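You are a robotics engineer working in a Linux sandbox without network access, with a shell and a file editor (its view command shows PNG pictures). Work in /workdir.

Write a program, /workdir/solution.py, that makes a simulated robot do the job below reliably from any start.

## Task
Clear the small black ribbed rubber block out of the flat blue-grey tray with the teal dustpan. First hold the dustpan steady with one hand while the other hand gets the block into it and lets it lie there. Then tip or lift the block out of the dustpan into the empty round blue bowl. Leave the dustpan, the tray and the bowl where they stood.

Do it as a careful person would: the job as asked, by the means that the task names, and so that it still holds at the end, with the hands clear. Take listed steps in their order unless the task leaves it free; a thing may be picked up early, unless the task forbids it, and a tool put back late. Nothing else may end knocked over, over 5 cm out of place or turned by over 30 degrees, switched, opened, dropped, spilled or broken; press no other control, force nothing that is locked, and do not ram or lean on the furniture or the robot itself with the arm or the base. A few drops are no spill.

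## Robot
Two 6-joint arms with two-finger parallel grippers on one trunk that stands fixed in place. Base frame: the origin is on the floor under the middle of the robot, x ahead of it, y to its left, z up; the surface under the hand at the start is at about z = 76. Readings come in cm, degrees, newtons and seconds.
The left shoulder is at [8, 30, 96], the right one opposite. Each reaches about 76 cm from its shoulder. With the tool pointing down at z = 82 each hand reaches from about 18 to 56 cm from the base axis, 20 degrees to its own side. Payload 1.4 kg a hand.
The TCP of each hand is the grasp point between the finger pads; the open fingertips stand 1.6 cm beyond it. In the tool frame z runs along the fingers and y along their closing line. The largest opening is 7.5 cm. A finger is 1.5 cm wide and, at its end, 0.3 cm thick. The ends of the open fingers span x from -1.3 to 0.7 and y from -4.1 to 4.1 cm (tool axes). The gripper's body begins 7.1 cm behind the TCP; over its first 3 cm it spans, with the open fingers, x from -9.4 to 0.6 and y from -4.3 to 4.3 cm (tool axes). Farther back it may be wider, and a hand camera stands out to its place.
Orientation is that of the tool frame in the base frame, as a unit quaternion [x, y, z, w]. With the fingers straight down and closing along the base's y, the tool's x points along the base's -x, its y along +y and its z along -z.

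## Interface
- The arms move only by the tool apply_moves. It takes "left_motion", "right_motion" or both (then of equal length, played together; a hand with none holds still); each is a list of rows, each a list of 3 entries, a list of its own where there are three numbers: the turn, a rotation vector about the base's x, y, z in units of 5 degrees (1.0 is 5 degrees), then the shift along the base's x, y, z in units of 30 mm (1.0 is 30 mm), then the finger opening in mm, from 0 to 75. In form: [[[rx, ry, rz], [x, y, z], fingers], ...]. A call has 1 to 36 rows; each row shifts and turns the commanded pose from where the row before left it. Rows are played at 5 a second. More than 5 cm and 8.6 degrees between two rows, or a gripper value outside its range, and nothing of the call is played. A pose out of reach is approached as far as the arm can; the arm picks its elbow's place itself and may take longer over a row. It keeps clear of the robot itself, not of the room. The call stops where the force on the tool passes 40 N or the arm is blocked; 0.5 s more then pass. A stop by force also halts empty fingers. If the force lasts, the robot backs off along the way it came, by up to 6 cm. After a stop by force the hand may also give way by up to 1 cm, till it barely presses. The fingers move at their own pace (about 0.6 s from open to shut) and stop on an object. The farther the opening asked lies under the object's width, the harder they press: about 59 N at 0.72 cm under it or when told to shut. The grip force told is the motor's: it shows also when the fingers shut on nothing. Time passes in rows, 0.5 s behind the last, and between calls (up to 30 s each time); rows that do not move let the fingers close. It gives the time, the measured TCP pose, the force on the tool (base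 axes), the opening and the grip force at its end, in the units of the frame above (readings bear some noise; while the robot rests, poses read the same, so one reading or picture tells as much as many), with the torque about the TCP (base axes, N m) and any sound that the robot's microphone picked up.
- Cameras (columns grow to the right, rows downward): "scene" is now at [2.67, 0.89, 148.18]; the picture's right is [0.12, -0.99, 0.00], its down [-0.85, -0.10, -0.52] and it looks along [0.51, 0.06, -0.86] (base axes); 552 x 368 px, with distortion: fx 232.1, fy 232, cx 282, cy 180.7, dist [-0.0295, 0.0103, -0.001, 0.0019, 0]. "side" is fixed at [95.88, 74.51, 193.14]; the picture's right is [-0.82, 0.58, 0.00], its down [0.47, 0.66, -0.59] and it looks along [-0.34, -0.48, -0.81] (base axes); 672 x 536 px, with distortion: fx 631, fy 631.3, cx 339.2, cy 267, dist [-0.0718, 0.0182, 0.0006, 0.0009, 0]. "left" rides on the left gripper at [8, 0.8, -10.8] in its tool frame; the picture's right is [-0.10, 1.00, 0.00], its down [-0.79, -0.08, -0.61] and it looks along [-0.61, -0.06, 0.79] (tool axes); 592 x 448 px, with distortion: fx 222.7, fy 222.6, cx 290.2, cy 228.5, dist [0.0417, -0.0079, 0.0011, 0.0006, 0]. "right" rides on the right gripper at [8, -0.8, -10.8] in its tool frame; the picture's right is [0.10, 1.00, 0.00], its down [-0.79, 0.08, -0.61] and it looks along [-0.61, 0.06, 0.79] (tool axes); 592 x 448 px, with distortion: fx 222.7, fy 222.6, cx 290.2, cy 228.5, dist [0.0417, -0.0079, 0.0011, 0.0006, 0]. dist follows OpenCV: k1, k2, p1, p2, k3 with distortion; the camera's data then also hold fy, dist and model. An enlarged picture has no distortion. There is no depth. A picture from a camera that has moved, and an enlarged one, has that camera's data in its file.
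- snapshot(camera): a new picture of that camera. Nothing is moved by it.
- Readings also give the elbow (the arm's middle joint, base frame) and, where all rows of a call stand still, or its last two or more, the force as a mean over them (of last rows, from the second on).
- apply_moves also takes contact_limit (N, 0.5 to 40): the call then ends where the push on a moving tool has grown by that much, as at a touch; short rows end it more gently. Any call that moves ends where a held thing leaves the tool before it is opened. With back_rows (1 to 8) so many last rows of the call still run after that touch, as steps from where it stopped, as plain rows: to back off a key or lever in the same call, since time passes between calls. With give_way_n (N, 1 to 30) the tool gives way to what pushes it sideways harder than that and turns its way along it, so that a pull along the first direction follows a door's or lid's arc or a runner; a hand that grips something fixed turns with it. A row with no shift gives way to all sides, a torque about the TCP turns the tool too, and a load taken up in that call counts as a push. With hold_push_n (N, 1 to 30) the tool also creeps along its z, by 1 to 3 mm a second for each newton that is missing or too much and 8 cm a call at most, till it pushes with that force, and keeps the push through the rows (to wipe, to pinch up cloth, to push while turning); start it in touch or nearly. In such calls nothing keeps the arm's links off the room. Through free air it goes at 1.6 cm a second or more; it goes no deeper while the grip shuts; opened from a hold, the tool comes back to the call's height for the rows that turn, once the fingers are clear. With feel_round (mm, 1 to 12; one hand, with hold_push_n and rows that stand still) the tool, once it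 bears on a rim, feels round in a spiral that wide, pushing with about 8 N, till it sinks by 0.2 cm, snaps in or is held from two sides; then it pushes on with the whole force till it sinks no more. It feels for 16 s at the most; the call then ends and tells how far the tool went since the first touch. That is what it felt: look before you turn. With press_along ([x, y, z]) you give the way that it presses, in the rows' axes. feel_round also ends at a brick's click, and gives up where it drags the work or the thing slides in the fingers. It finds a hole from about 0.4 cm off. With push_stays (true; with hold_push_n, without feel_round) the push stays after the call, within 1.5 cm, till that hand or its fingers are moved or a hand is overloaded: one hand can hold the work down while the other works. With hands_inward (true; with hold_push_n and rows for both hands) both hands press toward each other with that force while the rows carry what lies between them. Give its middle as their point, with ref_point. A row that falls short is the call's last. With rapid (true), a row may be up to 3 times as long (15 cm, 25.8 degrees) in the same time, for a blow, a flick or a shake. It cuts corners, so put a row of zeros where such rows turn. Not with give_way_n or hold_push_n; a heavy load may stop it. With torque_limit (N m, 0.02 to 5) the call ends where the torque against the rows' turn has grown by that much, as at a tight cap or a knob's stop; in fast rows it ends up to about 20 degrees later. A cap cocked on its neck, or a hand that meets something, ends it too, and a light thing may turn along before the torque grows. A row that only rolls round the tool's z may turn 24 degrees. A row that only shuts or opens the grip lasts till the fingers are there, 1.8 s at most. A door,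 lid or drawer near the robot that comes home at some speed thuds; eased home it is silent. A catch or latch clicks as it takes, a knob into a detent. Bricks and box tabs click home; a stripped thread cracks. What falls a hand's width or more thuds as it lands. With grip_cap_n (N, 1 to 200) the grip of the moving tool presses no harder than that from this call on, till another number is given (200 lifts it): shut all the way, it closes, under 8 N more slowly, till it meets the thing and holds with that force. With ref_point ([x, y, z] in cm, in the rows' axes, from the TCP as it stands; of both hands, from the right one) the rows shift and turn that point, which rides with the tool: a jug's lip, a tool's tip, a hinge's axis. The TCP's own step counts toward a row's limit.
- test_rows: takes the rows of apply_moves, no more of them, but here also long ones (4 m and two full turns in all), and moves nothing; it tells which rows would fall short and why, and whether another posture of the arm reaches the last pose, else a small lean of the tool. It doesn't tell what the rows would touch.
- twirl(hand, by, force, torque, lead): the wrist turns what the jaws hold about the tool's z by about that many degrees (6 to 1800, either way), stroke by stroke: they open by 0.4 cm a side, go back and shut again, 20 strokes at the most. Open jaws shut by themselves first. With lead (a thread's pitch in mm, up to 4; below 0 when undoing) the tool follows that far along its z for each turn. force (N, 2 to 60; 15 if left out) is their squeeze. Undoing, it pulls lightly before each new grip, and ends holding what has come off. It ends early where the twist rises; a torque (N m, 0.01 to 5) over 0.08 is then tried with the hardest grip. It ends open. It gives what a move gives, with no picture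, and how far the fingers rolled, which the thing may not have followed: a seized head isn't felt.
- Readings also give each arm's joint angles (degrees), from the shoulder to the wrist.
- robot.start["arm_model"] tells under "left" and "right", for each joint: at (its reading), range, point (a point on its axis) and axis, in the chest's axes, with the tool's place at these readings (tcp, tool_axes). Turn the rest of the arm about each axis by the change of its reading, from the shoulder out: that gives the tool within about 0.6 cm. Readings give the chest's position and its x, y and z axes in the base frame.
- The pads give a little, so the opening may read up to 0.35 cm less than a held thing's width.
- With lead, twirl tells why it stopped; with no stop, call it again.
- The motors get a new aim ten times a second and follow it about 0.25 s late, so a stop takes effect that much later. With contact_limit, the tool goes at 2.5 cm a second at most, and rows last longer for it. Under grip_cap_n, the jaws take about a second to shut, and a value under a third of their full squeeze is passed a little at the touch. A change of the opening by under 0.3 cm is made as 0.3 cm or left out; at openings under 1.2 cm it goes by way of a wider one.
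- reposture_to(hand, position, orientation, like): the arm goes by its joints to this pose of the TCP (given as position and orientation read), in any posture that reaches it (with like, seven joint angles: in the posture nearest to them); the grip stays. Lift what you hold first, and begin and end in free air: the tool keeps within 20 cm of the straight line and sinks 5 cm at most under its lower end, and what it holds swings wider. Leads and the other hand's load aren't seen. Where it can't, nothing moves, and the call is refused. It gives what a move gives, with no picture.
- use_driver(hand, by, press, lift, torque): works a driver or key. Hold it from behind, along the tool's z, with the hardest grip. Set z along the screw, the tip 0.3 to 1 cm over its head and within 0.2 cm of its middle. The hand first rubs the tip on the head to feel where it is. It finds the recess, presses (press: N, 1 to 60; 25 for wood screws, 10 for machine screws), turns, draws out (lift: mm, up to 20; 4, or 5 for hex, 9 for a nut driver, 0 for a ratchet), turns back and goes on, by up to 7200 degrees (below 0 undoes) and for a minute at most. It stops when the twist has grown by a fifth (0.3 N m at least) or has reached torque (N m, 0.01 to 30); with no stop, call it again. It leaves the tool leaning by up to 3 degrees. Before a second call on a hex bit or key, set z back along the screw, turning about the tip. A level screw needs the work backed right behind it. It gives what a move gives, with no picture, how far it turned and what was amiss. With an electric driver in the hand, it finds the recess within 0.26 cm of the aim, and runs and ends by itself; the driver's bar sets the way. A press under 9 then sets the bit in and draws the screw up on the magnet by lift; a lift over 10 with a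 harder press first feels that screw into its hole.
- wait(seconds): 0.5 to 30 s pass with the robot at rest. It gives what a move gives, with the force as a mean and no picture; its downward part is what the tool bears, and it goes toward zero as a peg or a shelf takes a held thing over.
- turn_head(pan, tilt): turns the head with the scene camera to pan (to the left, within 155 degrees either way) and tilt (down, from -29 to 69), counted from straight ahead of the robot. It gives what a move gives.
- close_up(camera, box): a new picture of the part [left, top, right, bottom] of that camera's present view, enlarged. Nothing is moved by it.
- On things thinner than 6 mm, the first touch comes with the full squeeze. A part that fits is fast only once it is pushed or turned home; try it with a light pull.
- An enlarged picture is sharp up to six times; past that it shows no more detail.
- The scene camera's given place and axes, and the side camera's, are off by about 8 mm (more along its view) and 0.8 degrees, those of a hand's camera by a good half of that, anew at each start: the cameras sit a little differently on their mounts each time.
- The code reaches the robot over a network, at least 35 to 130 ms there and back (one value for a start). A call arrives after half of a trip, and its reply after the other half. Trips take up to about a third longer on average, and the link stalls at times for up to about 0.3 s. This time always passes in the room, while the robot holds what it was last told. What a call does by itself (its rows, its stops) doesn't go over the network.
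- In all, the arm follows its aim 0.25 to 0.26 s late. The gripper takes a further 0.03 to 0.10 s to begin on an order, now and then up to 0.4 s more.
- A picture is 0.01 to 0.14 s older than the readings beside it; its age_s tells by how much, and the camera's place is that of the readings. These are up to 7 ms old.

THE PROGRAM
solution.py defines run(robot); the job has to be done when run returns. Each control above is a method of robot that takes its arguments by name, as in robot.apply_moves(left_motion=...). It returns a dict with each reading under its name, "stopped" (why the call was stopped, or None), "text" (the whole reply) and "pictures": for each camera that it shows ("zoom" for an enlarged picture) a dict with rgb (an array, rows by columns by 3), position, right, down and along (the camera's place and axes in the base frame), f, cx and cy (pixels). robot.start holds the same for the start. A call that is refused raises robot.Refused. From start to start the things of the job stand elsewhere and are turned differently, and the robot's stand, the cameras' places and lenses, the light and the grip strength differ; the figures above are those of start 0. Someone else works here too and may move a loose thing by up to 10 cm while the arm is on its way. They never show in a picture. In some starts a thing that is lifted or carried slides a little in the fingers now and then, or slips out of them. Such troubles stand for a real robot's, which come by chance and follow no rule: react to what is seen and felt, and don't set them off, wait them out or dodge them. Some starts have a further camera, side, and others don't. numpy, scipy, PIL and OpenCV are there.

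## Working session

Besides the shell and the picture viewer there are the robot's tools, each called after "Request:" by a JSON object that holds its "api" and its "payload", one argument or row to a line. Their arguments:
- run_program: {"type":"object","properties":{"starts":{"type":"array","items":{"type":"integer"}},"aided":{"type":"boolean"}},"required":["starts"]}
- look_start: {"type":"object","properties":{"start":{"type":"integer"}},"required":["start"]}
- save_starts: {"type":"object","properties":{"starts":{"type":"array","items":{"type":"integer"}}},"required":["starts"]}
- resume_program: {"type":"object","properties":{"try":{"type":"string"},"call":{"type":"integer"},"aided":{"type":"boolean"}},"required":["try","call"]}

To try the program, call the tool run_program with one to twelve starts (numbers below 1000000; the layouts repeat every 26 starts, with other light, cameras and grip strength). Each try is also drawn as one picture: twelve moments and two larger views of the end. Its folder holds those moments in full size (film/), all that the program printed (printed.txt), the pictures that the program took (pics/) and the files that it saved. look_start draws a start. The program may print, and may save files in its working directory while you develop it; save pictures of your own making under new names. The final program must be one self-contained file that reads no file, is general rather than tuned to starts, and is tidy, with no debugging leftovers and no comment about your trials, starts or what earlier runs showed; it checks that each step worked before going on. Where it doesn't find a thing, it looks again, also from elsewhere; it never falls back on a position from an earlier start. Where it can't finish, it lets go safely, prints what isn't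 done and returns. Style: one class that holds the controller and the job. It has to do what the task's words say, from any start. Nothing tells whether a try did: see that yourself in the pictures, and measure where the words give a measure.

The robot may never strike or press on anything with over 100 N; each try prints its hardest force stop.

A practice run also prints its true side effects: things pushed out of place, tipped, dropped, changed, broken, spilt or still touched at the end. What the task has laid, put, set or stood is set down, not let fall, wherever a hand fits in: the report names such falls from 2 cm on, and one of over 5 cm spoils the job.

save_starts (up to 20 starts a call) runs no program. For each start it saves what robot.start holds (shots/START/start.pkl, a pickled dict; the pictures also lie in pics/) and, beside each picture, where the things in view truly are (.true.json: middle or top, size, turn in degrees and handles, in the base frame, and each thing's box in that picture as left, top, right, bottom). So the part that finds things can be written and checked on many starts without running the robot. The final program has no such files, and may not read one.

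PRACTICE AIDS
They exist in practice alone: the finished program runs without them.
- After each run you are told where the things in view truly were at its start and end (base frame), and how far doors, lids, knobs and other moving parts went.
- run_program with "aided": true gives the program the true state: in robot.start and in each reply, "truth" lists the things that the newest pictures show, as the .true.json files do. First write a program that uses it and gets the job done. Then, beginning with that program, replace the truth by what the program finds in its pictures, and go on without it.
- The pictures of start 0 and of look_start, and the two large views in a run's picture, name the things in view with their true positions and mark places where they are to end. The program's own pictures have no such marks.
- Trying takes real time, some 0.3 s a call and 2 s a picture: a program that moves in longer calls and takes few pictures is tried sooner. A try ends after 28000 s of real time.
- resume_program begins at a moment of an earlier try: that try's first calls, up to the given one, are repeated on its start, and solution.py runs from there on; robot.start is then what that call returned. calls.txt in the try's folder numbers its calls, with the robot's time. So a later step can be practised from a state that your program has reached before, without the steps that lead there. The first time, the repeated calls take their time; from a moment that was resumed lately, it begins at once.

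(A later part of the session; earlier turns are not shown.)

```bash
cd /workdir; f=runs/020_start9/log.txt; grep -n "FAULT\|TRUE bowl" $f; n=$(grep -n "FAULT dropped" $f | cut -d: -f1); sed -n "$((n-8)),$((n+45))p" $f | cut -c1-170
```

```text
3:  TRUE bowl [49.0, 23.9, 80.6] 54.0 0 [76.0, 85.3]
5:FAULT planned [np.str_('right'), 0.6275180924151018]
66:FAULT dropped
160:  TRUE bowl [49.2, 23.4, 80.6] 50.0 0 [76.0, 85.3]
166:  TRUE bowl [52.3, 22.1, 85.1] 54.0 45 [69.8, 100.3]
172:  TRUE bowl [53.3, 21.7, 84.7] 52.0 39 [70.4, 98.9]
175:  TRUE bowl [52.5, 21.9, 85.0] 53.0 44 [69.9, 100.0]
178:  TRUE bowl [51.8, 22.0, 85.2] 55.0 49 [69.4, 101.0]
181:  TRUE bowl [50.6, 22.3, 85.4] 58.0 56 [68.8, 102.1]
184:  TRUE bowl [50.1, 22.4, 85.5] 60.0 59 [68.5, 102.5]
187:  TRUE bowl [50.4, 22.4, 85.5] 59.0 60 [68.5, 102.5]
190:  TRUE bowl [50.8, 22.3, 85.5] 59.0 61 [68.4, 102.6]
198:  TRUE bowl [56.5, 20.8, 82.6] 43.0 16 [73.3, 91.9]
201:  TRUE bowl [55.5, 20.5, 80.6] 40.0 0 [76.0, 85.3]
    #31 t44.5 r n6 d[0.4, -0.1, 9.6]  -> [48.95, -29.67, 85.65] off[-0.3, -0.1, -0.9] F[-0.8, 0.2, -3.5] w1.8/52.0 
  TRUE block [49.0, -29.9, 84.7] -91.0 1 [83.8, 85.5]
plan_lay G(c1.7 [53.9, -8.8, 77.3] y290 p0 r8)
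    #32 t46.1 r n5 d[3.3, 11.3, -0.3]  -> [52.59, -18.47, 86.59] off[0.1, -0.2, 0.3] F[-7.8, -2.2, -0.9] w1.8/52.1 
  TRUE block [52.8, -19.0, 85.7] -80.0 5 [84.8, 86.5]
    #33 t47.9 r n3 d[0.0, 0.0, 0.0]  -> [52.61, -18.52, 86.63] off[0.1, -0.2, 0.3] F[0.3, -0.4, 0.7] w3.5/0.1 
  TRUE block [50.1, -28.8, 77.2] 13.0 0 [76.4, 78.0]
    #34 t49.3 r n3 d[0.0, 0.0, 0.0]  -> [52.61, -18.48, 86.63] off[0.1, -0.2, 0.3] F[0.5, -0.1, 0.5] w0.0/39.4 
FAULT dropped
lay_block(right (pan . [120, 110, 130, 300, 290, 310] 8.00)) = False [0.1s]
    #35 t52.7 r n14 d[-24.6, -21.5, 9.4]  -> [28.08, -39.76, 95.62] off[0.1, 0.2, -0.4] F[5.4, -1.0, 0.8] w0.0/39.2 
    #36 picture scene
  things {'tray': '[54.0, -35.9, 76.0]@[0, 0, 0]', 'block': '[49.1, -30.5, 76.0]@[13, 0, 0]'}
survey(right (tray block)) = None [0.1s]
plan_take(right (pan . [120, 110, 130, 300, 290, 310] 8.00)) = (G(c3.1 [49.1, -30.5, 77.3] y13 p-20 r0) 4.60) [0.9s]
    #37 t56.1 r n9 d[17.9, 8.7, -10.5]  -> [45.36, -31.29, 85.37] off[-0.6, -0.0, -0.1] F[1.9, -0.1, -1.2] w4.62/0.0 
    #38 picture right
      fit tray ([55.8, -34.0, 75.5]@[0, 0, 0] 0.97)
refind(right block [49.1, -30.5, 76.0]@[13, 0, 0]) = [50.9, -28.8, 75.5]@[12, 0, 0] [0.2s]
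    #39 t57.5 r n3 d[3.3, 2.1, -3.3]  -> [48.79, -28.99, 82.08] off[-0.5, 0.2, -0.1] F[-7.7, -0.6, 1.3] w4.62/0.1 
    #40 picture right
      fit tray ([55.8, -34.0, 75.5]@[1, 0, -1] 0.97)
refind(right block [50.9, -28.8, 75.5]@[12, 0, 0]) = [50.9, -28.6, 75.4]@[12, 0, 0] [0.2s]
    #41 t58.7 r n2 d[1.6, 0.3, -1.9]  -> [50.65, -28.75, 80.24] off[-0.2, 0.2, -0.0] F[0.7, -0.9, 1.1] w4.62/0.1 
    #42 t59.5 r n1 d[0.0, 0.0, -0.6]  -> [50.81, -28.73, 79.87] off[-0.0, 0.2, 0.2] F[-1.4, -0.8, 1.4] w4.62/0.1 
    #43 t60.2 r n1 d[-0.3, -0.0, -0.6]  -> [50.81, -28.75, 79.41] off[0.2, 0.2, 0.4] F[3.9, -1.5, 1.2] w4.62/0.1 
    #44 t61.0 r n1 d[-0.3, 0.0, -0.6]  -> [50.5, -28.72, 78.73] off[0.2, 0.2, 0.3] F[-0.1, 0.3, 1.9] w4.62/0.0 
    #45 t61.8 r n1 d[0.0, 0.0, -0.6]  -> [50.49, -28.74, 78.27] off[0.2, 0.2, 0.4] F[1.1, -1.2, 0.5] w4.62/0.1 
    #46 t62.5 r n1 d[0.0, 0.0, -0.6]  -> [50.47, -28.77, 78.2] off[0.2, 0.2, 1.0] F[-1.5, -0.8, 4.3] w4.62/0.3 
    #47 t63.3 r n1 d[0.0, 0.0, -0.6]  -> [50.48, -28.78, 78.15] off[0.2, 0.2, 1.5] F[-3.8, -1.0, 8.2] w4.62/0.0 
    #48 t64.1 r n1 d[0.0, 0.0, -0.6]  -> [50.92, -28.73, 78.13] off[0.6, 0.2, 2.1] F[-3.4, -0.7, 9.1] w4.62/0.1 
  TRUE block [50.6, -28.8, 77.2] 13.0 0 [76.4, 78.0]
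  TRUE tray [55.5, -34.0, 77.1] -90.0 0 [76.0, 78.2]
    #49 t64.8 r n1 d[0.0, 0.0, 1.2]  -> [50.95, -28.75, 78.21] off[0.7, 0.2, 1.0] F[-2.9, -0.8, 5.6] w4.62/0.1 
touch_down(right [50.4, -28.7, 77.4]@[-168, 20, -180]) = True [0.0s]
    #50 t66.2 r n3 d[0.0, 0.0, 0.0] {'grip_cap_n': 200} -> [51.02, -28.74, 78.2] off[0.7, 0.2, 1.0] F[2.1, -0.2, 4.9] w1.8/51.7 
  TRUE block [50.6, -28.8, 77.2] 10.0 0 [76.4, 78.0]
    #51 t68.0 r n6 d[-2.0, -0.3, 8.9]  -> [48.39, -28.97, 85.34] off[0.1, 0.2, -0.8] F[0.4, 0.6, -1.3] w1.8/51.9 
  TRUE block [48.0, -28.9, 84.1] 10.0 1 [83.2, 84.9]
plan_lay G(c2.3 [53.9, -8.8, 77.3] y110 p-25 r-12)
    #52 t71.8 r n16 d[5.5, 16.1, -1.2]  -> [53.78, -13.13, 84.97] off[0.0, -0.1, -0.0] F[-3.9, -1.1, -1.1] w1.8/52.3 
    #53 picture right
      fit pan ([49.2, -1.3, 75.5]@[-1, -2, 0] 0.92)
refind(right pan [48.0, -3.6, 76.0]@[-1, 0, 0]) = [49.2, -1.3, 75.5]@[-1, -2, 0] [0.2s]
    #54 t73.2 r n3 d[1.1, 3.9, -2.9]  -> [54.54, -9.08, 82.04] off[-0.3, 0.1, -0.1] F[-7.7, -2.2, 1.5] w1.8/52.8 
    #55 picture right
      fit pan ([49.1, -1.1, 75.4]@[-1, -2, -1] 0.93)
refind(right pan [49.2, -1.3, 75.5]@[-1, -2, 0]) = [49.1, -1.1, 75.4]@[-1, -2, -1] [0.2s]
    #56 t74.2 r n1 d[0.2, 0.0, -0.1]  -> [54.92, -8.94, 81.99] off[-0.1, 0.2, -0.0] F[-5.4, -2.5, -0.8] w1.8/52.7 
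    #57 t75.2 r n2 d[-0.5, 1.9, -1.4]  -> [54.64, -6.96, 81.0] off[0.1, 0.2, 0.4] F[0.2, -0.1, 1.2] w1.8/52.5 
    #58 t75.9 r n1 d[-0.1, -0.0, -0.6]  -> [54.56, -6.98, 80.42] off[0.2, 0.3, 0.4] F[0.0, -0.7, 1.9] w1.8/52.1 
    #59 t76.7 r n1 d[0.1, 0.0, -0.6]  -> [54.59, -6.93, 79.75] off[0.1, 0.3, 0.4] F[2.9, 0.6, 1.7] w1.8/51.5 
    #60 t77.4 r n1 d[0.1, 0.0, -0.6]  -> [54.61, -6.99, 79.07] off[-0.0, 0.1, 0.3] F[-3.7, -2.2, 1.9] w1.8/52.5 
    #61 t78.2 r n1 d[0.1, 0.0, -0.6]  -> [54.66, -6.96, 78.94] off[-0.1, 0.1, 0.8] F[-8.5, -3.0, 3.1] w1.8/51.3 
```

```bash
cd /workdir; f=runs/020_start9/log.txt; sed -n "142,204p" $f | cut -c1-170
```

```text
    #79 t106.4 l n1 d[0.2, 0.1, -0.6]  -> [53.65, -9.42, 81.2] off[-0.1, -0.1, 0.5] F[-6.5, 5.5, 0.7] w4.62/0.0 
    #80 t107.1 l n1 d[0.4, 0.1, -0.6]  -> [53.96, -9.36, 80.51] off[-0.2, -0.1, 0.4] F[-12.3, 10.1, 1.7] w4.62/0.1 
    #81 t107.9 l n1 d[0.2, 0.1, -0.6]  -> [54.18, -9.35, 80.25] off[-0.1, -0.2, 0.8] F[-3.4, 4.0, 1.1] w4.62/0.1 
    #82 t108.7 l n1 d[0.2, 0.1, -0.6]  -> [54.32, -9.39, 79.9] off[-0.1, -0.3, 1.0] F[-6.3, 4.7, 1.1] w4.62/0.1 
    #83 t109.4 l n1 d[0.2, 0.1, -0.6]  -> [54.62, -9.56, 79.87] off[0.0, -0.5, 1.6] F[-10.4, 8.0, 4.1] w4.62/0.1 
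    #84 t110.2 l n1 d[0.2, 0.1, -0.6]  -> [54.98, -9.73, 79.89] off[0.2, -0.7, 2.2] F[-6.5, 5.4, 3.9] w4.62/0.1 
    #85 t110.9 l n1 d[-0.3, -0.1, 1.0]  -> [55.0, -9.79, 80.0] off[0.5, -0.7, 1.4] F[7.3, -6.4, 2.1] w4.62/0.1 
touch_down(left [54.6, -9.1, 79.0]@[103, 33, 161]) = True [0.0s]
    #86 t112.8 l n3 d[0.0, 0.0, 0.0] {'grip_cap_n': 200} -> [55.09, -9.76, 80.16] off[0.6, -0.7, 1.5] F[0.8, 0.9, 2.4] w1.84/49.4 
    #87 t114.6 l n6 d[-2.9, 2.7, 8.2]  -> [51.22, -6.17, 85.96] off[-0.4, 0.2, -0.9] F[6.2, -6.6, -0.4] w1.84/49.2 
plan_lay G(c6.5 [46.4, 23.2, 77.5] y345 p-30 r4)
    #88 t118.2 l n14 d[-12.4, 30.6, 2.4]  -> [39.3, 24.13, 89.18] off[0.0, -0.2, -0.1] F[6.6, -2.3, 0.5] w1.84/48.5 
  TRUE block [37.8, 24.9, 86.8] 162.0 5 [85.7, 87.9]
    #89 picture left
      fit bowl ([50.2, 23.1, 77.2]@[25, -1, -4] 0.88)
refind(left bowl [47.8, 22.3, 76.0]@[25, 0, 0]) = [50.2, 23.1, 77.2]@[25, -1, -4] [0.1s]
    #90 t119.5 l n3 d[3.4, 1.4, -1.8]  -> [42.07, 25.66, 88.04] off[-0.6, 0.0, 0.6] F[-8.4, 0.3, 5.3] w1.8/47.3 
  TRUE block [40.6, 26.2, 85.7] 164.0 6 [84.6, 86.9]
  TRUE bowl [49.2, 23.4, 80.6] 50.0 0 [76.0, 85.3]
    #91 picture left
      fit bowl ([50.5, 22.7, 77.3]@[25, -1, -4] 0.92)
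refind(left bowl [50.2, 23.1, 77.2]@[25, -1, -4]) = [50.5, 22.7, 77.3]@[25, -1, -4] [0.1s]
    #92 t121.0 l n4 d[3.5, -1.2, -4.8]  -> [45.71, 24.63, 82.73] off[-0.5, 0.1, 0.0] F[-4.9, 1.1, 2.3] w1.8/47.0 
  TRUE block [44.3, 25.4, 80.4] 164.0 8 [79.2, 81.7]
  TRUE bowl [52.3, 22.1, 85.1] 54.0 45 [69.8, 100.3]
    #93 picture scene
      fit bowl ([49.5, 21.1, 76.0]@[25, 0, 0] 0.79)
unmoved((bowl)) = True [0.0s]
    #94 t122.1 l n2 d[2.6, -0.8, -0.7]  -> [49.03, 23.68, 82.61] off[0.2, 0.0, 0.6] F[0.9, -0.1, 1.6] w1.8/47.1 
  TRUE block [47.7, 24.4, 80.2] 164.0 6 [79.1, 81.4]
  TRUE bowl [53.3, 21.7, 84.7] 52.0 39 [70.4, 98.9]
    #95 t122.9 l n1 d[-0.5, 0.1, -0.6]  -> [48.78, 23.73, 82.12] off[0.5, -0.0, 0.7] F[2.4, 0.0, 1.9] w1.8/46.9 
  TRUE block [47.4, 24.4, 79.7] 164.0 6 [78.6, 80.9]
  TRUE bowl [52.5, 21.9, 85.0] 53.0 44 [69.9, 100.0]
    #96 t123.7 l n1 d[-0.3, 0.1, -0.6]  -> [48.49, 23.75, 81.65] off[0.5, -0.1, 0.8] F[1.5, -0.2, 2.4] w1.8/46.6 
  TRUE block [47.2, 24.5, 79.3] 164.0 6 [78.1, 80.4]
  TRUE bowl [51.8, 22.0, 85.2] 55.0 49 [69.4, 101.0]
    #97 t124.4 l n1 d[0.0, 0.0, -0.6]  -> [48.19, 23.81, 80.8] off[0.2, -0.1, 0.6] F[0.6, 1.1, 1.7] w1.8/46.8 
  TRUE block [46.8, 24.5, 78.4] 164.0 6 [77.3, 79.6]
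  TRUE bowl [50.6, 22.3, 85.4] 58.0 56 [68.8, 102.1]
    #98 t125.2 l n1 d[0.0, 0.0, -0.6]  -> [48.23, 23.86, 80.38] off[0.3, -0.0, 0.8] F[-0.7, -0.2, 4.0] w1.8/46.5 
  TRUE block [46.9, 24.5, 78.1] 164.0 6 [76.9, 79.2]
  TRUE bowl [50.1, 22.4, 85.5] 60.0 59 [68.5, 102.5]
    #99 t126.0 l n1 d[0.0, 0.0, -0.6]  -> [48.6, 23.81, 80.34] off[0.6, -0.1, 1.3] F[-1.4, 0.5, 5.3] w1.8/47.1 
  TRUE block [47.3, 24.5, 78.0] 164.0 5 [76.9, 79.1]
  TRUE bowl [50.4, 22.4, 85.5] 59.0 60 [68.5, 102.5]
    #100 t126.8 l n1 d[0.0, 0.0, -0.6]  -> [49.17, 23.75, 80.28] off[1.2, -0.2, 1.9] F[-1.9, 0.7, 5.9] w1.8/47.7 
  TRUE block [47.9, 24.4, 77.9] 164.0 4 [76.9, 79.0]
  TRUE bowl [50.8, 22.3, 85.5] 59.0 61 [68.4, 102.6]
    #101 t127.6 l n1 d[-0.0, -0.0, 1.0]  -> [49.16, 23.73, 80.39] off[1.2, -0.2, 1.0] F[-1.0, 0.9, -1.0] w1.8/46.8 
touch_down(left [48.3, 23.9, 79.1]@[164, 34, 178]) = True [0.0s]
    #102 picture scene
      fit bowl ([47.2, 22.2, 76.0]@[25, 0, 0] 0.81)
unmoved((bowl)) = True [0.0s]
    #103 t129.2 l n3 d[0.0, 0.0, 0.0]  -> [49.08, 23.69, 80.39] off[1.1, -0.2, 1.0] F[1.3, 0.7, 1.8] w3.2/0.1 
  TRUE block [49.4, 24.4, 79.5] 165.0 53 [76.3, 82.7]
  TRUE bowl [56.5, 20.8, 82.6] 43.0 16 [73.3, 91.9]
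    #104 t131.4 l n8 d[-6.2, 1.4, 12.0]  -> [42.01, 25.01, 91.48] off[0.3, -0.2, 0.1] F[4.6, -0.7, -0.8] w3.2/0.0 
  TRUE block [48.1, 24.7, 79.8] 155.0 69 [76.4, 83.1]
  TRUE bowl [55.5, 20.5, 80.6] 40.0 0 [76.0, 85.3]
    #105 picture left
      fit bowl ([56.7, 19.6, 77.8]@[25, -2, -4] 0.97)
refind(left block [49.0, 23.7, 76.0]@[-15, 0, 0]) = None [0.1s]
```

```bash
cd /workdir; f=runs/020_start0/log.txt; grep -n "TRUE bowl" $f; n=$(grep -n "FAULT dropped" $f | cut -d: -f1); sed -n "$((n+22)),$((n+42))p" $f | cut -c1-170; ls runs/020_start1/shot*; grep -n "picture left" runs/020_start1/log.txt | sed -n 4,7p
```

```text
3:  TRUE bowl [57.6, 27.7, 80.6] 148.0 0 [76.0, 85.3]
300:  TRUE bowl [57.0, 30.2, 80.6] 143.0 0 [76.0, 85.3]
309:  TRUE bowl [56.6, 32.7, 80.6] 144.0 0 [76.0, 85.3]
  TRUE tray [55.9, -28.8, 77.1] -91.0 0 [76.0, 78.2]
    #50 t67.0 r n1 d[0.0, -0.1, 0.8]  -> [49.55, -16.35, 77.98] off[1.1, 0.1, 1.1] F[-2.3, -0.5, 3.9] w4.56/0.1 
touch_down(right [48.8, -16.4, 77.9]@[179, 20, 171]) = True [0.0s]
    #51 t73.0 r n3 d[0.0, 0.0, 0.0] {'grip_cap_n': 200} -> [49.66, -16.53, 78.25] off[1.2, -0.1, 1.4] F[-3.7, -1.9, 6.2] w2.23/59.4 
  TRUE block [50.3, -15.8, 76.9] -1.0 9 [76.0, 77.9]
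    #52 t74.8 r n6 d[-1.6, -1.1, 9.2]  -> [46.92, -17.56, 85.24] off[0.1, -0.0, -0.9] F[4.5, 1.8, -3.8] w2.04/59.0 
  TRUE block [47.5, -16.8, 83.8] 2.0 8 [82.8, 84.8]
  TRUE tray [53.7, -28.7, 80.8] -88.0 18 [75.8, 85.7]
plan_lay G(c5.3 [54.0, -2.0, 77.3] y20 p-20 r24)
    #53 t76.7 r n6 d[5.3, 11.3, -1.4]  -> [53.33, -7.17, 85.33] off[1.2, -0.9, 0.6] F[-8.0, -2.9, 0.0] w2.16/59.5 
    #54 picture right
      fit pan ([52.4, 9.9, 75.3]@[-1, 0, -2] 0.66)
refind(right pan [51.1, 0.6, 76.0]@[-2, 0, 0]) = None [0.3s]
lay_block(right (pan . [20, 10, 30, 200, 190, 210] 8.00)) = False [0.3s]
    #55 t81.3 r n18 d[-24.1, -33.8, 11.2]  -> [28.27, -39.43, 95.51] off[0.3, 0.6, -0.5] F[6.0, -0.4, -0.8] w2.04/58.8 
  TRUE pan [52.4, 0.8, 79.2] -1.0 0 [76.0, 82.4]
  TRUE block [28.2, -39.5, 93.5] 0.0 23 [91.4, 95.5]
  TRUE tray [32.8, -51.9, 89.7] -95.0 25 [80.3, 99.0]
    #56 picture scene
    #57 picture scene
    #58 t84.0 r n9 d[14.0, 15.0, 2.0]  -> [41.84, -24.54, 97.64] off[-0.2, 0.5, -0.4] F[-7.3, -1.1, -4.1] w2.04/58.9 
runs/020_start1/shot_006.pkl
runs/020_start1/shot_007.pkl
runs/020_start1/shot_009.pkl
runs/020_start1/shot_011.pkl
runs/020_start1/shot_014.pkl
runs/020_start1/shot_015.pkl
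runs/020_start1/shot_017.pkl
runs/020_start1/shot_019.pkl
runs/020_start1/shot_035.pkl
runs/020_start1/shot_036.pkl
runs/020_start1/shot_038.pkl
runs/020_start1/shot_043.pkl
runs/020_start1/shot_045.pkl
runs/020_start1/shot_047.pkl
runs/020_start1/shot_049.pkl
runs/020_start1/shot_051.pkl
runs/020_start1/shot_053.pkl
runs/020_start1/shot_055.pkl
runs/020_start1/shot_057.pkl
runs/020_start1/shot_059.pkl
runs/020_start1/shot_061.pkl
runs/020_start1/shot_063.pkl
runs/020_start1/shot_065.pkl
runs/020_start1/shot_067.pkl
runs/020_start1/shot_069.pkl
runs/020_start1/shot_071.pkl
runs/020_start1/shot_073.pkl
runs/020_start1/shot_075.pkl
runs/020_start1/shot_077.pkl
runs/020_start1/shot_079.pkl
runs/020_start1/shot_082.pkl
runs/020_start1/shot_084.pkl
runs/020_start1/shot_086.pkl
runs/020_start1/shot_089.pkl
runs/020_start1/shot_090.pkl
runs/020_start1/shot_092.pkl
runs/020_start1/shot_094.pkl
runs/020_start1/shot_095.pkl
runs/020_start1/shot_097.pkl
runs/020_start1/shot_103.pkl
runs/020_start1/shot_105.pkl
runs/020_start1/shot_107.pkl
runs/020_start1/shot_110.pkl
runs/020_start1/shot_111.pkl
runs/020_start1/shot_113.pkl
runs/020_start1/shot_115.pkl
runs/020_start1/shot_117.pkl
runs/020_start1/shot_119.pkl
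runs/020_start1/shot_121.pkl
runs/020_start1/shot_123.pkl
runs/020_start1/shot_125.pkl
runs/020_start1/shot_127.pkl
runs/020_start1/shot_129.pkl
runs/020_start1/shot_131.pkl
runs/020_start1/shot_133.pkl
runs/020_start1/shot_135.pkl
runs/020_start1/shot_137.pkl
runs/020_start1/shot_142.pkl
82:    #45 picture left
86:    #47 picture left
95:    #51 picture left
99:    #53 picture left
```

```bash
cd /workdir; grep -n "picture right" runs/020_start1/log.txt | tail -3; python dev/vt.py block runs/020_start1/shot_{043,045,047,092}.pkl
```

```text
256:    #127 picture right
265:    #131 picture right
276:    #135 picture right
runs/020_start1/shot_043.pkl (array([ 56.7, -11.6,  76. ]), 134) [57.5, -10.8, 77.4]
runs/020_start1/shot_045.pkl (array([56.7, -9.6, 76. ]), 142) [57.5, -10.8, 77.4]
runs/020_start1/shot_047.pkl None [57.5, -10.8, 77.4]
runs/020_start1/shot_092.pkl None [57.5, -10.8, 77.4]
```

View /tmp/o.png

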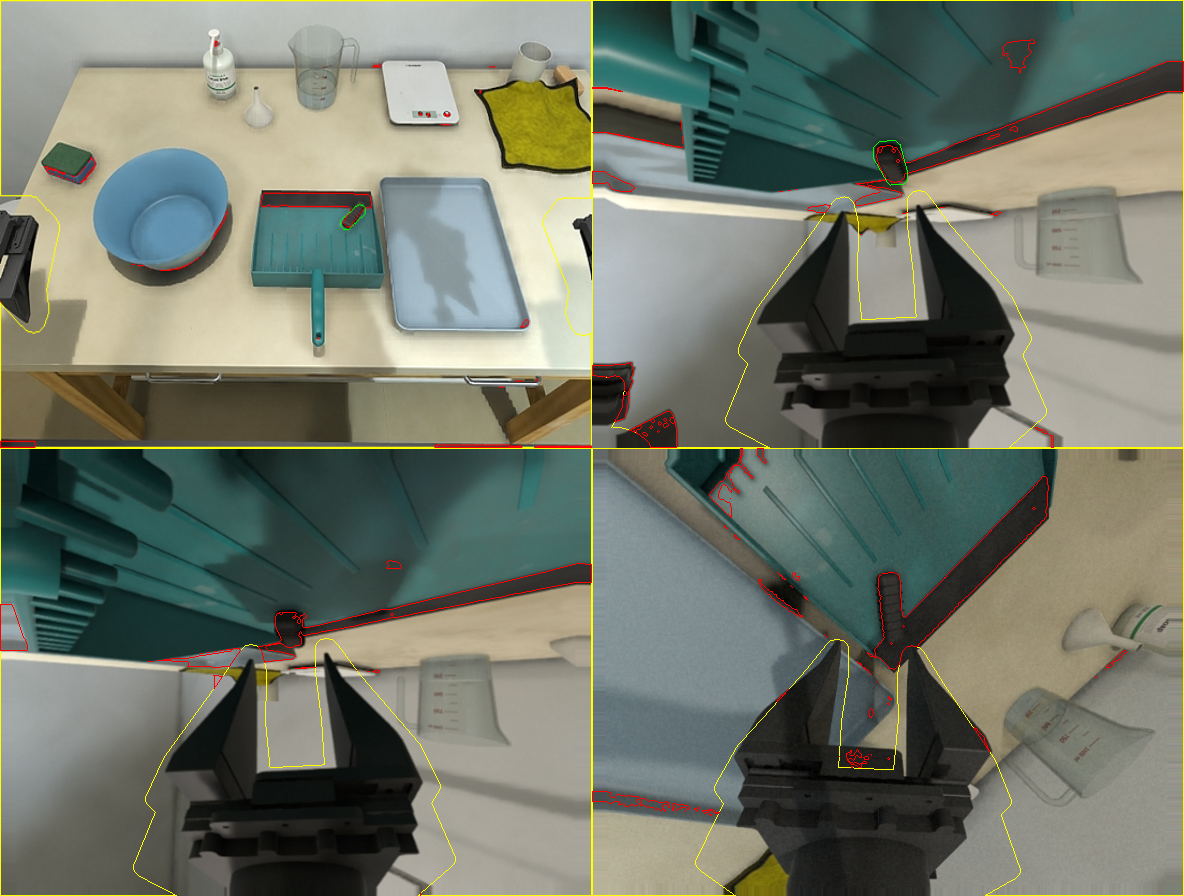

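```bash
cd /workdir; wc -l dev/main.py; sed -n 1,340p dev/main.py
```

```text
1021 dev/main.py
"""Lay the rubber block from the tray into the held dustpan, then lift it into the bowl.

Lengths are in cm, angles in degrees, and poses are 4 x 4 matrices in the base frame.
The head camera gives the layout; the hand cameras give each thing relative to the fingers;
heights are felt by touch.
"""
import itertools
from collections import namedtuple

import cv2
import numpy as np
from scipy.spatial import cKDTree
from scipy.spatial.transform import Rotation

TABLE = 76.0
FLOOR = 0.5                     # height of the floors of the tray, the dustpan and the bowl

# The dustpan, in a frame under its middle with x toward the lip.
PAN_LIP, PAN_RUBBER, PAN_KNEE, PAN_BACK = 17.15, 12.65, 0.3, -4.4
PAN_HALF_WIDTH, PAN_WALL = 12.2, 4.8
PAN_FLOOR_MIDDLE = np.array([4.0, 0.0, FLOOR])
HANDLE_ROOT, HANDLE_END = np.array([-4.4, 0.0, 4.0]), np.array([-17.15, 0.0, 5.4])
HANDLE_RADIUS = 1.1
BOWL_HEIGHTS, BOWL_RADII = (0.7, 2.0, 9.3), (7.0, 8.7, 12.4)
TRAY_SIZE = np.array([32.0, 24.0, 2.2])
BLOCK_SIZE = np.array([6.6, 2.1, 1.6])
BLOCK_MIDDLE = np.array([0.0, 0.0, FLOOR + BLOCK_SIZE[2] / 2])

SIDE = {"left": 1.0, "right": -1.0}
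DOWN = np.diag([-1.0, 1.0, -1.0])           # fingers down, hand camera on the robot's side
GRIP_POINT = np.array([-0.3, 0.0, 0.8])     # in the tool frame, between the ends of the pads
HAND_CAMERA = np.array([8.0, 0.0, -10.8])
CAMERA_OFFSETS = np.linspace(-1.2, 1.2, 49)
TRUNK_FRONT = 21.0              # the hand cameras stay ahead of this
HOVER, BOWL_HOVER = 8.0, 13.0
BLOCK_OPENING, RELEASE_OPENING, PAN_OPENING = 4.6, 3.2, 5.5
PAN_SQUEEZE, BLOCK_SQUEEZE = 25, 200
GRIP_WIDTHS = {"handle": (1.5, 3.0), "wall": (0.08, 1.0), "block": (1.0, 3.2)}
PITCHES, ROLLS = np.arange(-45.0, 21, 5), np.arange(-32.0, 33, 4)
GOOD_FIT = {"pan": 0.75, "bowl": 0.7, "tray": 0.6, "block": 0.6}

Grip = namedtuple("Grip", "cost pose point yaw pitch roll twist")
Target = namedtuple("Target", "name points yaws hover")


class Unfinished(Exception):
    """The job can't be carried on."""


def frame(position, rotation):
    """Poses from positions and rotation matrices."""
    position, rotation = np.asarray(position, float), np.asarray(rotation, float)
    pose = np.zeros(np.broadcast_shapes(position.shape[:-1], rotation.shape[:-2]) + (4, 4))
    pose[..., :3, :3], pose[..., :3, 3], pose[..., 3, 3] = rotation, position, 1.0
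    return pose


def euler(axes, *angles):
    """Rotation matrices from (arrays of) angles about the named moving axes."""
    result = np.eye(3)
    for axis, angle in zip(axes, angles):
        k = "XYZ".index(axis)
        i, j = (k + 1) % 3, (k + 2) % 3
        turn = np.zeros(np.shape(angle) + (3, 3))
        turn[..., k, k] = 1.0
        turn[..., i, i] = turn[..., j, j] = np.cos(np.radians(angle))
        turn[..., j, i] = np.sin(np.radians(angle))
        turn[..., i, j] = -turn[..., j, i]
        result = result @ turn
    return result


def standing(x, y, yaw=0.0):
    """The pose of a thing that stands on the table."""
    return frame([x, y, TABLE], euler("Z", yaw))


def placed(pose, points):
    """Points of a pose's own frame in the base frame."""
    origin = pose[..., None, :3, 3] if np.ndim(points) > 1 else pose[..., :3, 3]
    return np.asarray(points, float) @ np.swapaxes(pose[..., :3, :3], -1, -2) + origin


def shifted(pose, shift):
    return frame(pose[..., :3, 3] + shift, pose[..., :3, :3])


def backed(pose, distance):
    """The tool's pose after drawing it back along its fingers."""
    return shifted(pose, -distance * pose[..., :3, 2])


def yaw_of(pose):
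    return np.degrees(np.arctan2(pose[1, 0], pose[0, 0]))


def apart(first, second):
    """The level distance between two poses."""
    return np.linalg.norm(first[:2, 3] - second[:2, 3])


def turn_between(first, second, period=360.0):
    """The least turn about the vertical from one pose to another, for a thing that repeats after the period."""
    return (yaw_of(second) - yaw_of(first) + period / 2) % period - period / 2


def alike(first, second, tolerance):
    """Whether two poses of a thing agree: within the tolerance, and five degrees for each cm of it."""
    return apart(first, second) < tolerance and abs(turn_between(first, second)) < 5 * tolerance


def grid(*values):
    return np.array(list(itertools.product(*values)), float)


def ring(radius, height, count):
    angle = np.linspace(0, 2 * np.pi, count, endpoint=False)
    return np.stack([radius * np.cos(angle), radius * np.sin(angle), np.full(count, height)], axis=1)


def wired(part, step):
    """Points along all lines between a part's corners, at most a step apart."""
    return np.vstack([np.linspace(a, b, int(np.linalg.norm(b - a) / step) + 2)
                      for a, b in itertools.combinations(part, 2)])


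def cloud(parts, step):
    """Points spread over parts, about a step apart."""
    points = np.vstack([wired(part, step) for part in parts])
    return points[np.unique(np.round(points / step), axis=0, return_index=True)[1]]


class DustpanJob:
    """The controller of both arms, their sight, and the job."""

    def __init__(self, robot):
        self.robot = robot
        self.state = dict(robot.start)
        self.arms = {hand: self.measure_arm(hand) for hand in SIDE}
        self.aim = {hand: self.pose(hand) for hand in SIDE}
        self.opening = {hand: self.width(hand) for hand in SIDE}
        self.silhouettes, self.edges = self.make_shapes()
        self.hand_balls = {}
        self.table_colours = {camera: self.table_colour(robot.start["pictures"][camera])
                              for camera in ("scene", *SIDE)}
        self.finger_edges = {hand: np.zeros((2, len(CAMERA_OFFSETS))) for hand in SIDE}
        self.things = {}
        self.sightings = {}
        self.tried = {hand: [] for hand in SIDE}
        self.errors = {hand: np.zeros(3) for hand in SIDE}
        self.scene_box = None
        self.holder, self.picker = "left", "right"
        self.gripped = {hand: None for hand in SIDE}
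        self.pan_grip = None
        self.pan_home = None
        self.block_grip = None

    # ------------------------------------------------------------------ shapes

    @staticmethod
    def make_shapes():
        """For each thing, the convex parts that show its colour, and points on what a hand could hit."""
        w = PAN_HALF_WIDTH
        walls = [grid([PAN_BACK], [-w, w], [0, PAN_WALL])]
        walls += [np.array([[PAN_BACK, y, 0], [PAN_BACK, y, PAN_WALL], [PAN_KNEE, y, PAN_WALL],
                            [PAN_RUBBER + 2, y, 0.6], [PAN_RUBBER + 2, y, 0.2]]) for y in (-w, w)]
        floor = grid([PAN_BACK, PAN_RUBBER], [-w, w], [0.4])
        comb = grid([PAN_BACK + 1.5], [-w, w], [PAN_WALL - 0.8])
        section = ring(HANDLE_RADIUS, 0, 10)[:, [2, 0, 1]]
        handle = np.vstack([HANDLE_ROOT + section, HANDLE_END + [1.2, 0, -0.1] + section, HANDLE_END + 0.4 * section])
        x, y, z = TRAY_SIZE / [2, 2, 1]
        tray = np.vstack([corner + ring(2.0, 0, 12) for corner in grid([2 - x, x - 2], [2 - y, y - 2], [z])])
        rim = [grid([-x, x], [side], [z]) for side in (-y, y)] + [grid([side], [-y, y], [z]) for side in (-x, x)]
        x, y, z = BLOCK_SIZE / 2
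        block = np.vstack([BLOCK_MIDDLE + grid([-a, a], [-b, b], [-c, c])
                           for a, b, c in ((x, y - 0.5, z - 0.45), (x - 0.5, y, z - 0.4), (x - 0.5, y - 0.4, z))])
        bowl = [ring(np.interp(z, BOWL_HEIGHTS, BOWL_RADII), z, 72) for z in np.linspace(2, BOWL_HEIGHTS[-1], 8)]
        silhouettes = {"pan": [wired(part, 2.0) for part in walls + [floor]] + [handle],
                       "tray": [tray], "bowl": bowl[-1:], "block": [block]}
        edges = {"pan": cloud(walls + [comb, handle], 0.8), "tray": cloud(rim, 0.6), "bowl": np.vstack(bowl)}
        return silhouettes, edges

    @staticmethod
    def hand_parts(opening):
        """The gripper's plate and fingers as convex parts in the tool frame."""
        parts = [grid([-9.4, -0.3], [-4.5, 4.5], [-6.3, -9.0])]
        for side in (-1, 1):
            inner = side * opening / 2
            tip = grid([-1.1, 0.6], [inner, inner + side * 0.3], [1.6])
            waist = grid([-2.5, 0.6], [inner, inner + side * 1.0], [-1.5])
            root = grid([-9.0, 0.0], [inner, inner + side * 2.6], [-5.6, -7.1])
            parts += [np.vstack([tip, waist]), np.vstack([waist, root])]
        return parts

    def body(self, hand, poses, opening):
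        """The hand and its arm at these tool poses as balls: their middles and radii."""
        key = (hand, round(opening, 1))
        if key not in self.hand_balls:
            skin = cloud(self.hand_parts(opening), 1.4)
            stalk = np.linspace([-1.5, 0, -15.0], [8.6, 0.8 * SIDE[hand], -11.6], 6)
            motor = np.linspace([-4.4, 0, -10.0], [-4.4, 0, -17.0], 3)
            self.hand_balls[key] = np.vstack([skin, stalk, motor]), np.r_[np.zeros(len(skin)), [0.7] * 5, 1.7, [3.4] * 3]
        middles, radii = self.hand_balls[key]
        joints = self.joints(hand, poses)[0]
        _, elbow, forearm, wrist = self.chain(hand, joints)
        bulge = wrist + 6.5 * euler("ZY", joints[..., 0], joints[..., 3])[..., 0]
        arm = [np.linspace(elbow, forearm, 7, axis=-2), np.linspace(wrist, bulge, 2, axis=-2)]
        return np.concatenate([placed(poses, middles), *arm], axis=-2), np.r_[radii, [4.3] * 9]

    # ------------------------------------------------------------------ kinematics

    def measure_arm(self, hand):
        """Link lengths and offsets from the robot's own arm model."""
        model = self.robot.start["arm_model"][hand]
        chest = np.array(self.robot.start["chest position"])
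        base, shoulder, _, elbow, forearm, hinge, roll = np.array(model["point"]) + chest
        axis = np.array(model["axis"][6])
        wrist = roll + axis * np.dot(hinge - roll, axis)
        lower, link = forearm - elbow, wrist - forearm
        bend = np.degrees(np.arctan2(lower[2], np.hypot(*lower[:2])) + np.arctan2(-link[0], -link[2]))
        return {"base": np.r_[base[:2], shoulder[2]], "offset": np.hypot(*(shoulder - base)[:2]),
                "links": [np.linalg.norm(part) for part in (elbow - shoulder, lower, link)],
                "wrist": np.array(model["tool_axes"]) @ (wrist - chest - model["tcp"]),
                "wrist_zero": model["at"][4] - bend}

    def joints(self, hand, poses):
        """The arm's angles at tool poses, and whether it reaches them with some room to spare."""
        arm = self.arms[hand]
        upper, lower, link = arm["links"]
        x, y, z = np.moveaxis(placed(poses, arm["wrist"]) - arm["base"], -1, 0)
        bearing = np.degrees(np.arctan2(y, x))
        local = euler("Z", -bearing) @ poses[..., :3, :3] @ DOWN
        pitch = np.arctan2(local[..., 0, 2], local[..., 2, 2])
        swing = -np.arcsin(np.clip(local[..., 1, 2], -1, 1))
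        twist = np.arctan2(local[..., 1, 0], local[..., 1, 1])
        out, up = np.hypot(x, y) - arm["offset"] + link * np.sin(pitch), z + link * np.cos(pitch)
        span, rise = np.hypot(out, up), np.arctan2(up, out)
        first = rise + np.arccos(np.clip((span ** 2 + upper ** 2 - lower ** 2) / (2 * span * upper), -1, 1))
        second = rise - np.arccos(np.clip((span ** 2 + lower ** 2 - upper ** 2) / (2 * span * lower), -1, 1))
        angles = np.stack([bearing, *np.degrees([first, second, pitch, swing, twist])], axis=-1)
        wrist = arm["wrist_zero"] + angles[..., 2] + angles[..., 3]
        reached = ((span > 15) & (span < upper + lower - 1.6) & (np.abs(wrist) < 82)
                   & (np.abs(angles[..., 4]) < 78) & (np.abs(angles[..., 5]) < 106)
                   & (placed(poses, HAND_CAMERA)[..., 0] > TRUNK_FRONT))
        return angles, reached

    def chain(self, hand, joints):
        """Where the shoulder, the elbow, the forearm's end and the wrist lie."""
        arm = self.arms[hand]
        bearing, first, second, pitch = np.moveaxis(joints[..., :4], -1, 0)
        points = [arm["base"]]
        for length, rise in zip([arm["offset"], *arm["links"]], (0.0, first, second, -90 - pitch)):
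            points.append(points[-1] + length * euler("ZY", bearing, -rise)[..., 0])
        return points[1:]

    def tool_at(self, hand, joints):
        rotation = euler("ZYXZ", *np.moveaxis(joints[..., [0, 3, 4, 5]], -1, 0)) @ DOWN
        return frame(self.chain(hand, joints)[-1] - rotation @ self.arms[hand]["wrist"], rotation)

    # ------------------------------------------------------------------ planning

    def obstacles(self, hand, things=None, other_pose=None):
        """A search tree of all that a hand has to keep clear of, the other arm included."""
        things = {**self.things, **(things or {})}
        other = "left" if hand == "right" else "right"
        poses = [self.pose(other) if other_pose is None else other_pose]
        if other == self.holder and self.holds_pan():
            poses.append(things["pan"] @ self.pan_grip)
        middles, radii = self.body(other, np.array(poses), self.width(other))
        ways = np.vstack([grid(*[(-1, 1)] * 3) / np.sqrt(3), np.eye(3), -np.eye(3)])
        clouds = [middles[..., None, :] + (radii[:, None, None] + 1.0) * ways]
        clouds += [placed(things[name], points) for name, points in self.edges.items() if name in things]
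        return cKDTree(np.vstack([points.reshape(-1, 3) for points in clouds]), leafsize=32)

    def clearance(self, hand, poses, opening, obstacles, fingers_may_touch=False):
        """The least room round the hand at each pose; the fingers need less than the rest."""
        middles, radii = self.body(hand, poses, opening)
        depth = np.einsum("...pk,...k->...p", middles - poses[..., None, :3, 3], poses[..., :3, 2])
        fingers = (depth > -4.5) & (radii == 0)
        room = np.empty(depth.shape)
        for part in (radii == 0, radii > 0):
            reach = 3.6 + radii[part].max()
            room[..., part] = obstacles.query(middles[..., part, :], distance_upper_bound=reach)[0] - radii[part]
        above = middles[..., 2] - radii - TABLE - FLOOR
        return np.where(fingers, room + (9.0 if fingers_may_touch else 1.0), np.minimum(room, above)).min(axis=-1)

    def reach(self, hand, poses, hover):
        """The arm's angles at poses, allowing for the hand's last error, and whether it can come down on them."""
        joints, reached = self.joints(hand, shifted(poses, self.errors[hand]))
        return joints, reached & self.joints(hand, backed(poses, hover))[1]

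    def reachable_grips(self, hand, points, yaws, pitches=PITCHES, rolls=ROLLS, hover=HOVER):
        """All grips at the points that the arm reaches, cheapest first, as a Grip of arrays.

        Yaw is the direction of the gripped bar, pitch the lean along it, and roll the lean across it.
        A grip like one that was tried before costs more, so that a new attempt looks from elsewhere.
        """
        index, yaw, pitch, roll = (a.ravel() for a in np.meshgrid(np.arange(len(points)), yaws, pitches, rolls))
        point, rotation = np.asarray(points)[index], euler("ZXY", yaw, roll, pitch) @ DOWN
        poses = frame(point - rotation @ GRIP_POINT, rotation)
        joints, reached = self.reach(hand, poses, hover)
        stretch, twist = np.maximum(48 - joints[:, 1] + joints[:, 2], 0), joints[:, 5]
        cost = (roll / 22) ** 2 + (pitch / 28) ** 2 + (stretch / 12) ** 2 + (twist / 150) ** 2
        for camera in self.tried[hand]:
            cost += 2.0 * (np.linalg.norm(placed(poses, HAND_CAMERA) - camera, axis=1) < 4.0)
        order = np.flatnonzero(reached)
        order = order[np.argsort(cost[order])]
        return Grip(*(column[order] for column in (cost, poses, point, yaw, pitch, roll, twist)))

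    def clearest(self, hand, grips, opening, obstacles, extra=0.0, limit=np.inf, fingers_may_touch=False):
        """The best of these grips once the room round the hand is counted in; None if none costs under the limit."""
        cost = grips.cost + extra
        order = np.argsort(cost)
        best = None
        for first in range(0, min(len(order), 1200), 8):
            batch = order[first:first + 8]
            if cost[batch[0]] >= limit:
                break
            room = self.clearance(hand, grips.pose[batch], opening, obstacles, fingers_may_touch)
            total = np.where(room > 0.7, cost[batch] + np.maximum(3.2 - room, 0) ** 2, np.inf)
            k = np.argmin(total)
            if total[k] < limit:
                limit, best = total[k], Grip(total[k], *(column[batch[k]] for column in grips[1:]))
        return best

    def plan_hold(self, pan, pull):
        """A grip on the dustpan that allows this pull and leaves its floor free: by the handle, else by a wall."""
        handle = [HANDLE_ROOT + share * (HANDLE_END - HANDLE_ROOT) for share in (0.6, 0.35)]
        wall = [[x, y, FLOOR + 1.3] for x in (0.5, 3.5, 6.5, 9.0) for y in (-PAN_HALF_WIDTH, PAN_HALF_WIDTH)]
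        moved = shifted(pan, pull)
        passing = {name: shifted(self.things[name], np.linspace(0, -pull, 5)) for name in ("bowl", "tray")}
        obstacles = self.obstacles(self.holder, {"pan": pan, **passing})
        for points, rolls, cost in ((handle, ROLLS[2:-2], 0.0), (wall, [0.0], 6.0)):
            grips = self.reachable_grips(self.holder, placed(pan, points), yaw_of(pan) + np.array([0, 180]),
                                         np.arange(-45.0, 46, 5), rolls)
            pulled = shifted(grips.pose, pull)
            reached = self.reach(self.holder, pulled, HOVER)[1]
            middles, radii = self.body(self.holder, pulled, 2.0)
            room = (np.linalg.norm(middles[..., :2] - placed(moved, PAN_FLOOR_MIDDLE)[:2], axis=-1) - radii).min(axis=-1)
            extra = np.where(reached, cost + (np.maximum(14 - room, 0) / 3.5) ** 2, np.inf)
```

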